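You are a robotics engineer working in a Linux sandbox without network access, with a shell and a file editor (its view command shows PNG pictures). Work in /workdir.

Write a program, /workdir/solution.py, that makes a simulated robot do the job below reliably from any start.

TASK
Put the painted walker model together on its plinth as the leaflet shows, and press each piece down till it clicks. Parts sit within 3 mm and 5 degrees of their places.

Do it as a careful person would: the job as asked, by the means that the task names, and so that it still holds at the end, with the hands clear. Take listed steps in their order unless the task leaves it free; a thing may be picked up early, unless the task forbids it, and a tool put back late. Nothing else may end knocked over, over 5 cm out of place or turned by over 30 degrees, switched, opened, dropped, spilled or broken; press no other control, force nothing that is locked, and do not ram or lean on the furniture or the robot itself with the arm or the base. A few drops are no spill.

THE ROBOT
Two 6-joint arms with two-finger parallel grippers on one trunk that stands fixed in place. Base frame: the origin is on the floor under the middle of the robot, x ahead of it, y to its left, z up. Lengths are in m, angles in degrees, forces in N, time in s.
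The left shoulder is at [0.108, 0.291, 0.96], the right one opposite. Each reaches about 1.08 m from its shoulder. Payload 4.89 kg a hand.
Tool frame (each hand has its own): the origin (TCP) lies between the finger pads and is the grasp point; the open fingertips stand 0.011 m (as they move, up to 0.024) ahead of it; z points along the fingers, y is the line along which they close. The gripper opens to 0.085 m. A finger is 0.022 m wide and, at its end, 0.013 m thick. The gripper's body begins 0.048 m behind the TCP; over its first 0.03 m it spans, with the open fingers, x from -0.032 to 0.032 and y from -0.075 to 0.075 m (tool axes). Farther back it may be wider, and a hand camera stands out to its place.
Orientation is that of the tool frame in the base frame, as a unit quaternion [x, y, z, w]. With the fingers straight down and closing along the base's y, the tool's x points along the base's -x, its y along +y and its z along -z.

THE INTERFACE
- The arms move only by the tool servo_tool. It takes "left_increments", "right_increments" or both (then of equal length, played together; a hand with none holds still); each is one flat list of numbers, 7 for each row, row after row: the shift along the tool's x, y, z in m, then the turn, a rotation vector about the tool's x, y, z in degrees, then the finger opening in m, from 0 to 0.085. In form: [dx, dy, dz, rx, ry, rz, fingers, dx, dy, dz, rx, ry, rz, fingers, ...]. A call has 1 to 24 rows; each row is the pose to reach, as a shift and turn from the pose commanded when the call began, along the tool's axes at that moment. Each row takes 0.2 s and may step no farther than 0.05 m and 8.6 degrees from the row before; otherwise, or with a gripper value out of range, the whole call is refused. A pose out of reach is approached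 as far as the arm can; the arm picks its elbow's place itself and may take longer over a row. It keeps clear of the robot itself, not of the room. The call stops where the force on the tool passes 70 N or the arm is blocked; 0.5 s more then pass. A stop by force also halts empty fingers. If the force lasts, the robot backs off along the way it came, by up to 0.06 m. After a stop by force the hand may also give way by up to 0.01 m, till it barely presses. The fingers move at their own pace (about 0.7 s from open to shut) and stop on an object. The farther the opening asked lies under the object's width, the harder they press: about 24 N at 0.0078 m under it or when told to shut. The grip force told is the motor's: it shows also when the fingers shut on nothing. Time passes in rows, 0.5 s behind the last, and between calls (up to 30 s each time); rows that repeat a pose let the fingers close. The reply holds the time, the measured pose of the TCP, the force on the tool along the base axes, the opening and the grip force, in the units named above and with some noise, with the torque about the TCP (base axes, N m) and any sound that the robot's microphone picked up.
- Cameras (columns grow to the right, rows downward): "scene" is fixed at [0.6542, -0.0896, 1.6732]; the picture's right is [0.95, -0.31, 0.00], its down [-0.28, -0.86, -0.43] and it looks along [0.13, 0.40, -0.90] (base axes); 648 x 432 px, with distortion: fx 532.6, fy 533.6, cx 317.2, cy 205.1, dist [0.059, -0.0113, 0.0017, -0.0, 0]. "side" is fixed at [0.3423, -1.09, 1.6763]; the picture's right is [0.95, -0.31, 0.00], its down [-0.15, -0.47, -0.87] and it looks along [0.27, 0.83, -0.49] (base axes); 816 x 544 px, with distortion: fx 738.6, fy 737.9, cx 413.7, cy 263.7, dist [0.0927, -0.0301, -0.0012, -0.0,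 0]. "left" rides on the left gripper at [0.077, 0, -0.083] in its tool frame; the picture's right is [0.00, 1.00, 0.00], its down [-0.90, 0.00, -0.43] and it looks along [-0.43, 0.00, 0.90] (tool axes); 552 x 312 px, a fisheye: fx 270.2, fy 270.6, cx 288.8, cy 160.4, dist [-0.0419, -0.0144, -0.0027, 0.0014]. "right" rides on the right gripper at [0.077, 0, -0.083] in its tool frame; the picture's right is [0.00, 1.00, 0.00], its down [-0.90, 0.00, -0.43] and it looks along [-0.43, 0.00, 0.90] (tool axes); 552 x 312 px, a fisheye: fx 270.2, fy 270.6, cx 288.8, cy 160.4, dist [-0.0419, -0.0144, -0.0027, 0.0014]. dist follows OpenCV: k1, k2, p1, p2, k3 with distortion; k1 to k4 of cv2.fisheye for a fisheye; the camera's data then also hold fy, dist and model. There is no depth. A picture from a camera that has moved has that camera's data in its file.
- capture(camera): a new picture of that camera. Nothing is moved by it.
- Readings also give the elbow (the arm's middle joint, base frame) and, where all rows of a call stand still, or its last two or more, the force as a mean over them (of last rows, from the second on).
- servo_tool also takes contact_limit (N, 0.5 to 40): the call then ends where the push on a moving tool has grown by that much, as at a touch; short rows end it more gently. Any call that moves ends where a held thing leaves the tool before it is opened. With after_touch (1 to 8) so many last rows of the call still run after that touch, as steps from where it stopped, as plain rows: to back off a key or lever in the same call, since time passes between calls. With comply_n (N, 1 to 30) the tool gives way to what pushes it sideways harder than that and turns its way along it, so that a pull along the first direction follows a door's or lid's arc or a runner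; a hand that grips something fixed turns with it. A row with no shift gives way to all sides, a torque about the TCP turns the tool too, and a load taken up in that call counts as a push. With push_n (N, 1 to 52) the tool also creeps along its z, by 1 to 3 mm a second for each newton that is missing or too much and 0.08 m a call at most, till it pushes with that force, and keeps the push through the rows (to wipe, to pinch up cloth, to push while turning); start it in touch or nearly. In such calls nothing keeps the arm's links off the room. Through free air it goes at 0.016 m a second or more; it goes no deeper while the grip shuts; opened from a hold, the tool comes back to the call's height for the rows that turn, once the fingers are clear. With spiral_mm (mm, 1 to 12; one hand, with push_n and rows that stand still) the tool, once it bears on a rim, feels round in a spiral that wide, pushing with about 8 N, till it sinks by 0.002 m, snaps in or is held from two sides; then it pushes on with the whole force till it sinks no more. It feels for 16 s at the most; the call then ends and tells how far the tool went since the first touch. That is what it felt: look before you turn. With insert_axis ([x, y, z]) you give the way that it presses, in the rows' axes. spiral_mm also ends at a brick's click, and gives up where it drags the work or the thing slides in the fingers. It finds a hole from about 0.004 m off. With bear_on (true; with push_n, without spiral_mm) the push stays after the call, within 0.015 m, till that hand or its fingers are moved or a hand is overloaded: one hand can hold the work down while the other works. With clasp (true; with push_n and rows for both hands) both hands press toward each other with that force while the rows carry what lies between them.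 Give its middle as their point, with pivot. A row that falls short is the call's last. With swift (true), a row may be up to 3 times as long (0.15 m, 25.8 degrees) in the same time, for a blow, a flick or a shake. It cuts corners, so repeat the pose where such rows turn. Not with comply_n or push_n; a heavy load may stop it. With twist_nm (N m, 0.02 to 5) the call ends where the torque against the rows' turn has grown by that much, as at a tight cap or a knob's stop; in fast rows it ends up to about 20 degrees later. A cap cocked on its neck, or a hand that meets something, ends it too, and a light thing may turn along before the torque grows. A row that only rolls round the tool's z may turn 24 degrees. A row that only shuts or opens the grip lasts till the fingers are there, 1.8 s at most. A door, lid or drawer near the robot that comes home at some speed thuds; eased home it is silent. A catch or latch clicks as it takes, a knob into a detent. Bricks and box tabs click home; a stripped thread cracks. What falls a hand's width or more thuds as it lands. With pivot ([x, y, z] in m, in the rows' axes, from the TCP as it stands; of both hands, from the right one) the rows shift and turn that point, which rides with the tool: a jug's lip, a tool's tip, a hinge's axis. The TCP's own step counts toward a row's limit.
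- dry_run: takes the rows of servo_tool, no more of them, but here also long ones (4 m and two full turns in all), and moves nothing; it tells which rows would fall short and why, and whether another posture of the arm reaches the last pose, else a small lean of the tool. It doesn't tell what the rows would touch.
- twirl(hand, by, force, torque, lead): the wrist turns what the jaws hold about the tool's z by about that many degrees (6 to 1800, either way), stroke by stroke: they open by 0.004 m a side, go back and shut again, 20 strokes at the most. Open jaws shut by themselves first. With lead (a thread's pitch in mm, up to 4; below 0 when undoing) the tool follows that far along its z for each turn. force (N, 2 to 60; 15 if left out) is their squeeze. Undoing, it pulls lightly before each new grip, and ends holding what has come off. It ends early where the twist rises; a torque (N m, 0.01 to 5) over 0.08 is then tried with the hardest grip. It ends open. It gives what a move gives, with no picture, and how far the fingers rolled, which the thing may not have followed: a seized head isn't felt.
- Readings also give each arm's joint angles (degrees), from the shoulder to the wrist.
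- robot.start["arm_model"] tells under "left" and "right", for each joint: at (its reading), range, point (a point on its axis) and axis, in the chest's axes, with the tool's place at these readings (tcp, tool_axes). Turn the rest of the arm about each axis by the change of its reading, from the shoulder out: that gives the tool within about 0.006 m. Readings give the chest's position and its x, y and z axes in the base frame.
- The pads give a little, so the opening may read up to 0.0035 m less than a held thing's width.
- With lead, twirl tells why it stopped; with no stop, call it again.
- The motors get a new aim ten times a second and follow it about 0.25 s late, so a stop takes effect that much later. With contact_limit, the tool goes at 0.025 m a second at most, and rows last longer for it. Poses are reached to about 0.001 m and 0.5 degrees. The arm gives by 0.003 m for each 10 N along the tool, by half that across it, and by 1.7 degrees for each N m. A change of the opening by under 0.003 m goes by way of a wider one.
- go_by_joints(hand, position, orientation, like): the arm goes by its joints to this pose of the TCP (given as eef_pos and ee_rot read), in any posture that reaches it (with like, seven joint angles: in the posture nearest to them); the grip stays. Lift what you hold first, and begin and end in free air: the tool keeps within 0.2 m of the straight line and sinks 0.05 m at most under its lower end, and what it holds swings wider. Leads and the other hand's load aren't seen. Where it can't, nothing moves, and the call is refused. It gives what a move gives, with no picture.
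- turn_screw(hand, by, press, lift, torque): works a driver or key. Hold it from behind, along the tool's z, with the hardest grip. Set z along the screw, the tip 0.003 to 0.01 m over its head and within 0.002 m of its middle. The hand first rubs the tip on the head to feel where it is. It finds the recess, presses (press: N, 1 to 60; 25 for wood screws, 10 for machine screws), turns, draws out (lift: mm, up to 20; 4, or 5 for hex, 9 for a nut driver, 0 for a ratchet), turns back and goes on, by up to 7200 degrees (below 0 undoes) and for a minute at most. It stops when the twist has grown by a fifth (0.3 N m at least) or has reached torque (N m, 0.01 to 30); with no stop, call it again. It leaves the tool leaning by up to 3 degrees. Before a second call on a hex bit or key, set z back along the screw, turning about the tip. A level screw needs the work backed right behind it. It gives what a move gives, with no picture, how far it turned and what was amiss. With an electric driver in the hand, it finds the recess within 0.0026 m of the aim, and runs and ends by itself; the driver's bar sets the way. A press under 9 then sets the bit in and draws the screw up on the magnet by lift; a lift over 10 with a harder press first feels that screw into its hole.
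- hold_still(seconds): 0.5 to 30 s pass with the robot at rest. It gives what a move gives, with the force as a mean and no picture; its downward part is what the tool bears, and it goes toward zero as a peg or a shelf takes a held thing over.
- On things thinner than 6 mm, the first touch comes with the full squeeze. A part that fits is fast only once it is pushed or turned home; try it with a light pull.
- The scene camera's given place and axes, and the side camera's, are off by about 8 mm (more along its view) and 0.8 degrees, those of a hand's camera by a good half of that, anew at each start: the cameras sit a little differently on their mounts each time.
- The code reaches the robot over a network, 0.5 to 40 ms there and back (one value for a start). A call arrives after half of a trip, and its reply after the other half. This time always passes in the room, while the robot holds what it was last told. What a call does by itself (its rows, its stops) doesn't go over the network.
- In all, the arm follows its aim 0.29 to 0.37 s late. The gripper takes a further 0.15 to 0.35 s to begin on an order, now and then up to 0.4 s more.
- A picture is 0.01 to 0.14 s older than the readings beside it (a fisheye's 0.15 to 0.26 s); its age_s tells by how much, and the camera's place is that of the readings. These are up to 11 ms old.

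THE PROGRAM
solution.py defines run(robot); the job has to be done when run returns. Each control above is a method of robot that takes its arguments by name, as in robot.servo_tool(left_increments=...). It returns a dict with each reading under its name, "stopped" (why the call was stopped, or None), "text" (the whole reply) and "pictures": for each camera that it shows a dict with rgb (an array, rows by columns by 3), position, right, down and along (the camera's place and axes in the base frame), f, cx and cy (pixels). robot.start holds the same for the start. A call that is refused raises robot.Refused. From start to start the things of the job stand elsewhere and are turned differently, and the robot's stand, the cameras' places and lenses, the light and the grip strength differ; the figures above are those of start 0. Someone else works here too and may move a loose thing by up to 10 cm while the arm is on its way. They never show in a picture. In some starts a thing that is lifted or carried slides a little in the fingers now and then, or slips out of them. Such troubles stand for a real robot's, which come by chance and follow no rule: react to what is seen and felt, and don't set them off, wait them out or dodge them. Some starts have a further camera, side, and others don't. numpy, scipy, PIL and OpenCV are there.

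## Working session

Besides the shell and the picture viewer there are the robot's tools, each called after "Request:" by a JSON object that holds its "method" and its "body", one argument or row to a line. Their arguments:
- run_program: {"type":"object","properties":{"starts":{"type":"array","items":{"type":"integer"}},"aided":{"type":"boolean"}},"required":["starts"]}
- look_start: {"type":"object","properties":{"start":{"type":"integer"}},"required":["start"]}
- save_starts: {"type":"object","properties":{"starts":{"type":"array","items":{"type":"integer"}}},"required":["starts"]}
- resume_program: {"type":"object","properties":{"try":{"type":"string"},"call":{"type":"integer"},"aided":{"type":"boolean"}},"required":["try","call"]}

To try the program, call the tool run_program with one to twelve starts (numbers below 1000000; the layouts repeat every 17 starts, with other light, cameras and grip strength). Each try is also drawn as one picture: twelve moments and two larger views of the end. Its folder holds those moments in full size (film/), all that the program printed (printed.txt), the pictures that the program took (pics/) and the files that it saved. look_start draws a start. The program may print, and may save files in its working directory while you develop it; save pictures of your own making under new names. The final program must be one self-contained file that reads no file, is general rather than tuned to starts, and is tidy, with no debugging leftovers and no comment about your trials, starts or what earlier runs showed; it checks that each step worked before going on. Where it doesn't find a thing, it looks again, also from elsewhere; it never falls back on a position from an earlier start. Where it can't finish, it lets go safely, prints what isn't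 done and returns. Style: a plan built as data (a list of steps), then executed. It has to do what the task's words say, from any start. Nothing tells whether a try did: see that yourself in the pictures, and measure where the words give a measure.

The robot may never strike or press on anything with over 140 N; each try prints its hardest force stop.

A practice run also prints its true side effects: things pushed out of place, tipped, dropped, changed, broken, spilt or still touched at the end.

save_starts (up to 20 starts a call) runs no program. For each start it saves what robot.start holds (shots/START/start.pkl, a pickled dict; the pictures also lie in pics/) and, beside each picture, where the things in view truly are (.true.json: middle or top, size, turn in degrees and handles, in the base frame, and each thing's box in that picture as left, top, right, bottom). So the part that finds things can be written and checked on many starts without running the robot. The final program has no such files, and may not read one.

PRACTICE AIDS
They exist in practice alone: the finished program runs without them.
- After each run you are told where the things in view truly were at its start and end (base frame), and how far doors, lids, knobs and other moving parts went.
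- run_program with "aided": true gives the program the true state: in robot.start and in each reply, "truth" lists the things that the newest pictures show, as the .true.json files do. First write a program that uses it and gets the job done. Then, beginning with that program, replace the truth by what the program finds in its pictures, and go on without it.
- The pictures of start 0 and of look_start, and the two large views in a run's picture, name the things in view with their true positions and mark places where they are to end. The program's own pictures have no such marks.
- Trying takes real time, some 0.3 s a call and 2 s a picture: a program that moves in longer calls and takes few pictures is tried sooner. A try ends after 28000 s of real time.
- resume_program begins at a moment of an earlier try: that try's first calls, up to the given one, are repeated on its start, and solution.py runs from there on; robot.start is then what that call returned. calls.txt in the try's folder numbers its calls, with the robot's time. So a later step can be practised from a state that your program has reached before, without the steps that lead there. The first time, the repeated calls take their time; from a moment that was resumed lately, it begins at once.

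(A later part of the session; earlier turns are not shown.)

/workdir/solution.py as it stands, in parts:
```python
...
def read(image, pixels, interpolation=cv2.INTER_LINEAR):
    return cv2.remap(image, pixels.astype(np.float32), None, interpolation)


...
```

View /workdir/v/a.png

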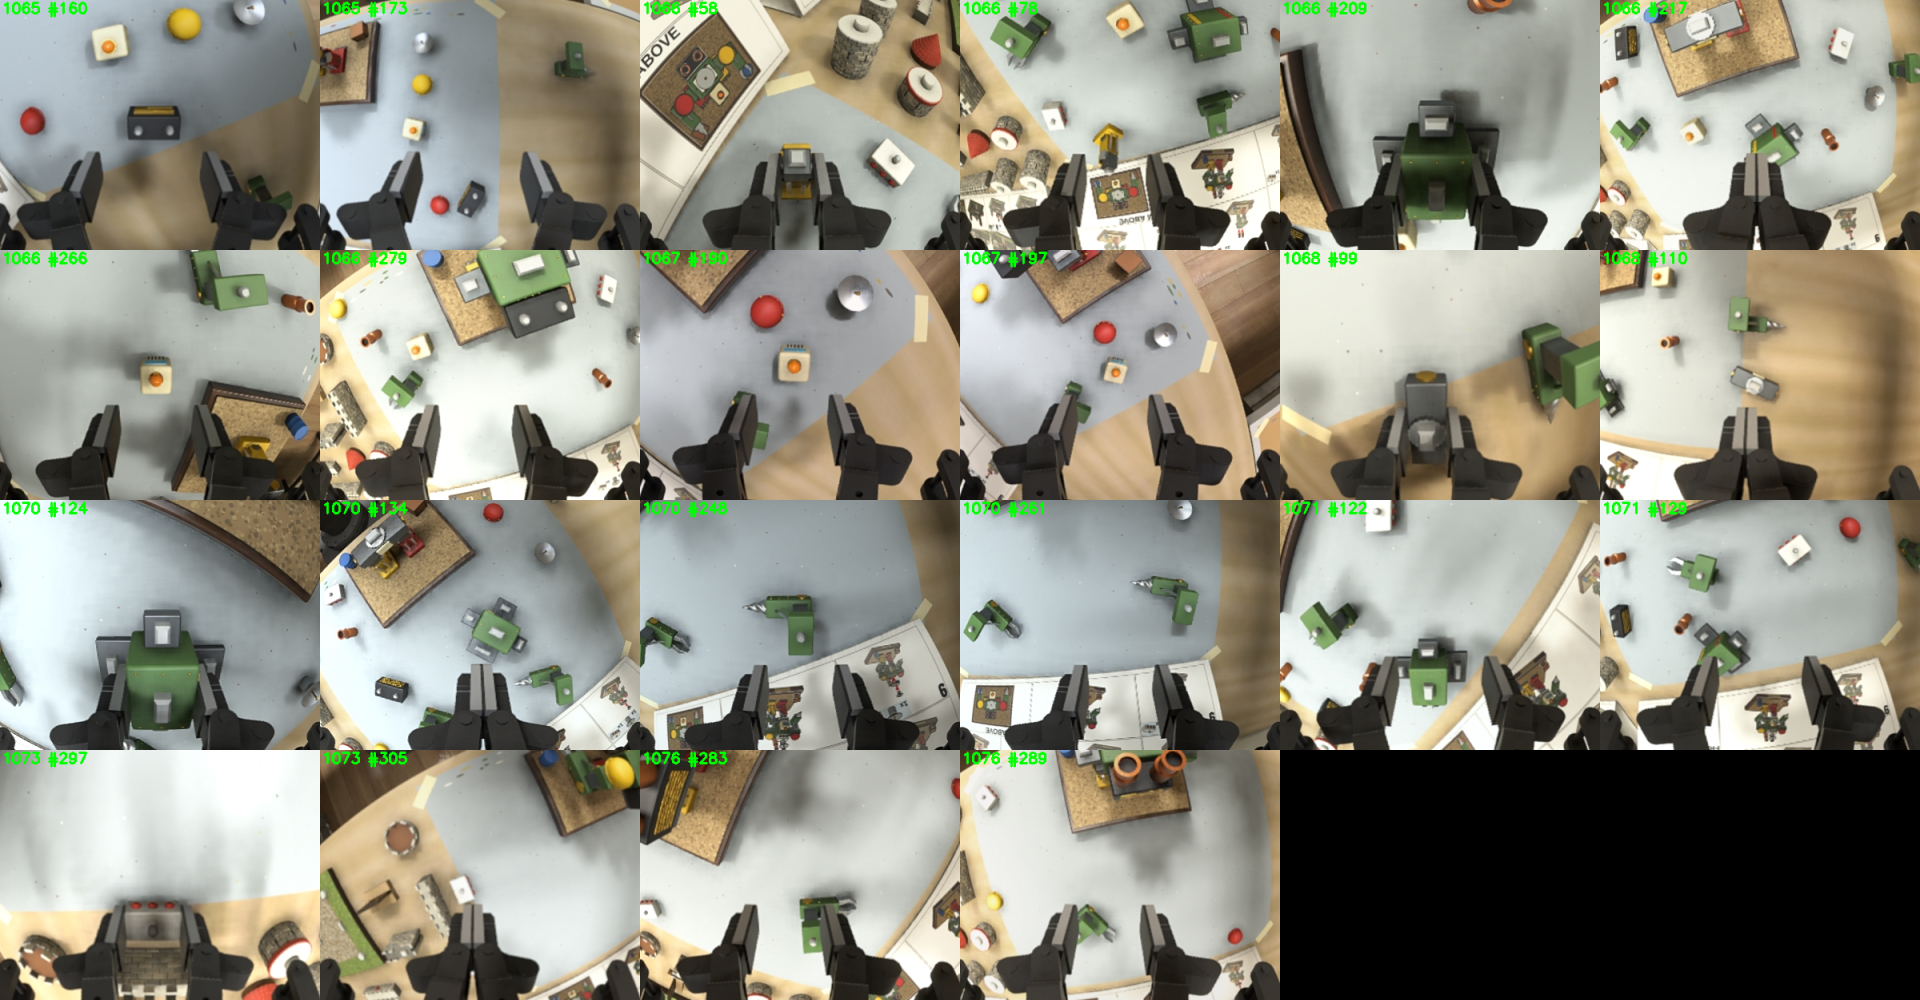

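```bash
cd /workdir; cmp solution.py runs/033_start1076/solution.py && echo same; grep -nE 'open\(|pickle|imread|imwrite|truth|LOG|print\(' solution.py; grep -nE '^\s*#' solution.py | grep -v -- '-----' | cut -c1-130; python3 - <<'E'
import ast,re,collections
s=open('/workdir/solution.py').read();t=ast.parse(s)
names=[n.name for n in ast.walk(t) if isinstance(n,(ast.FunctionDef,ast.ClassDef))]+[x.id for n in t.body if isinstance(n,ast.Assign) for g in n.targets for x in ast.walk(g) if isinstance(x,ast.Name)]+[a.asname or a.name for n in t.body if isinstance(n,(ast.Import,ast.ImportFrom)) for a in n.names]
c=collections.Counter(re.findall(r'\w+',s));print('unused:',[n for n in names if c[n]<2])
E
```

```text
same
1861:            print(f"Stopped: {reason}. Not done: {', '.join(step.name for step in plan[number:])}.")
28:# Poses: 4 x 4 matrices, lengths in mm, angles in degrees
71:# Solids: a paint and a stack of rings of corners, convex as a whole
214:# The kit. Each part stands on z = 0 and faces -y.
366:# The leaflet: each part in its turn, with its place on the plinth.
380:# The gripper, in its tool frame
413:# Pictures
642:# Finding things
645:# Each paint: redness and its spread, yellowness and its spread, brightness when facing up.
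883:# The arms
1029:# Taking hold
1130:# What is known of the room, and how to move in it
1366:# The job
1369:# The middle and half size of the stretch that the arms reach, at about the height of a table.
1372:# Heading, slant and distance of the looks at the plinth; places beside it to look at.
1380:# Where to try beside the aim, in the tool's axes, when a part stands on the rim of its stud.
1384:# The rating from which a sighting is taken for a part.
1431:    # Moving and looking
1459:    # Finding the plinth
1548:    # Finding the parts
1645:    # Handling
unused: ['run']
```

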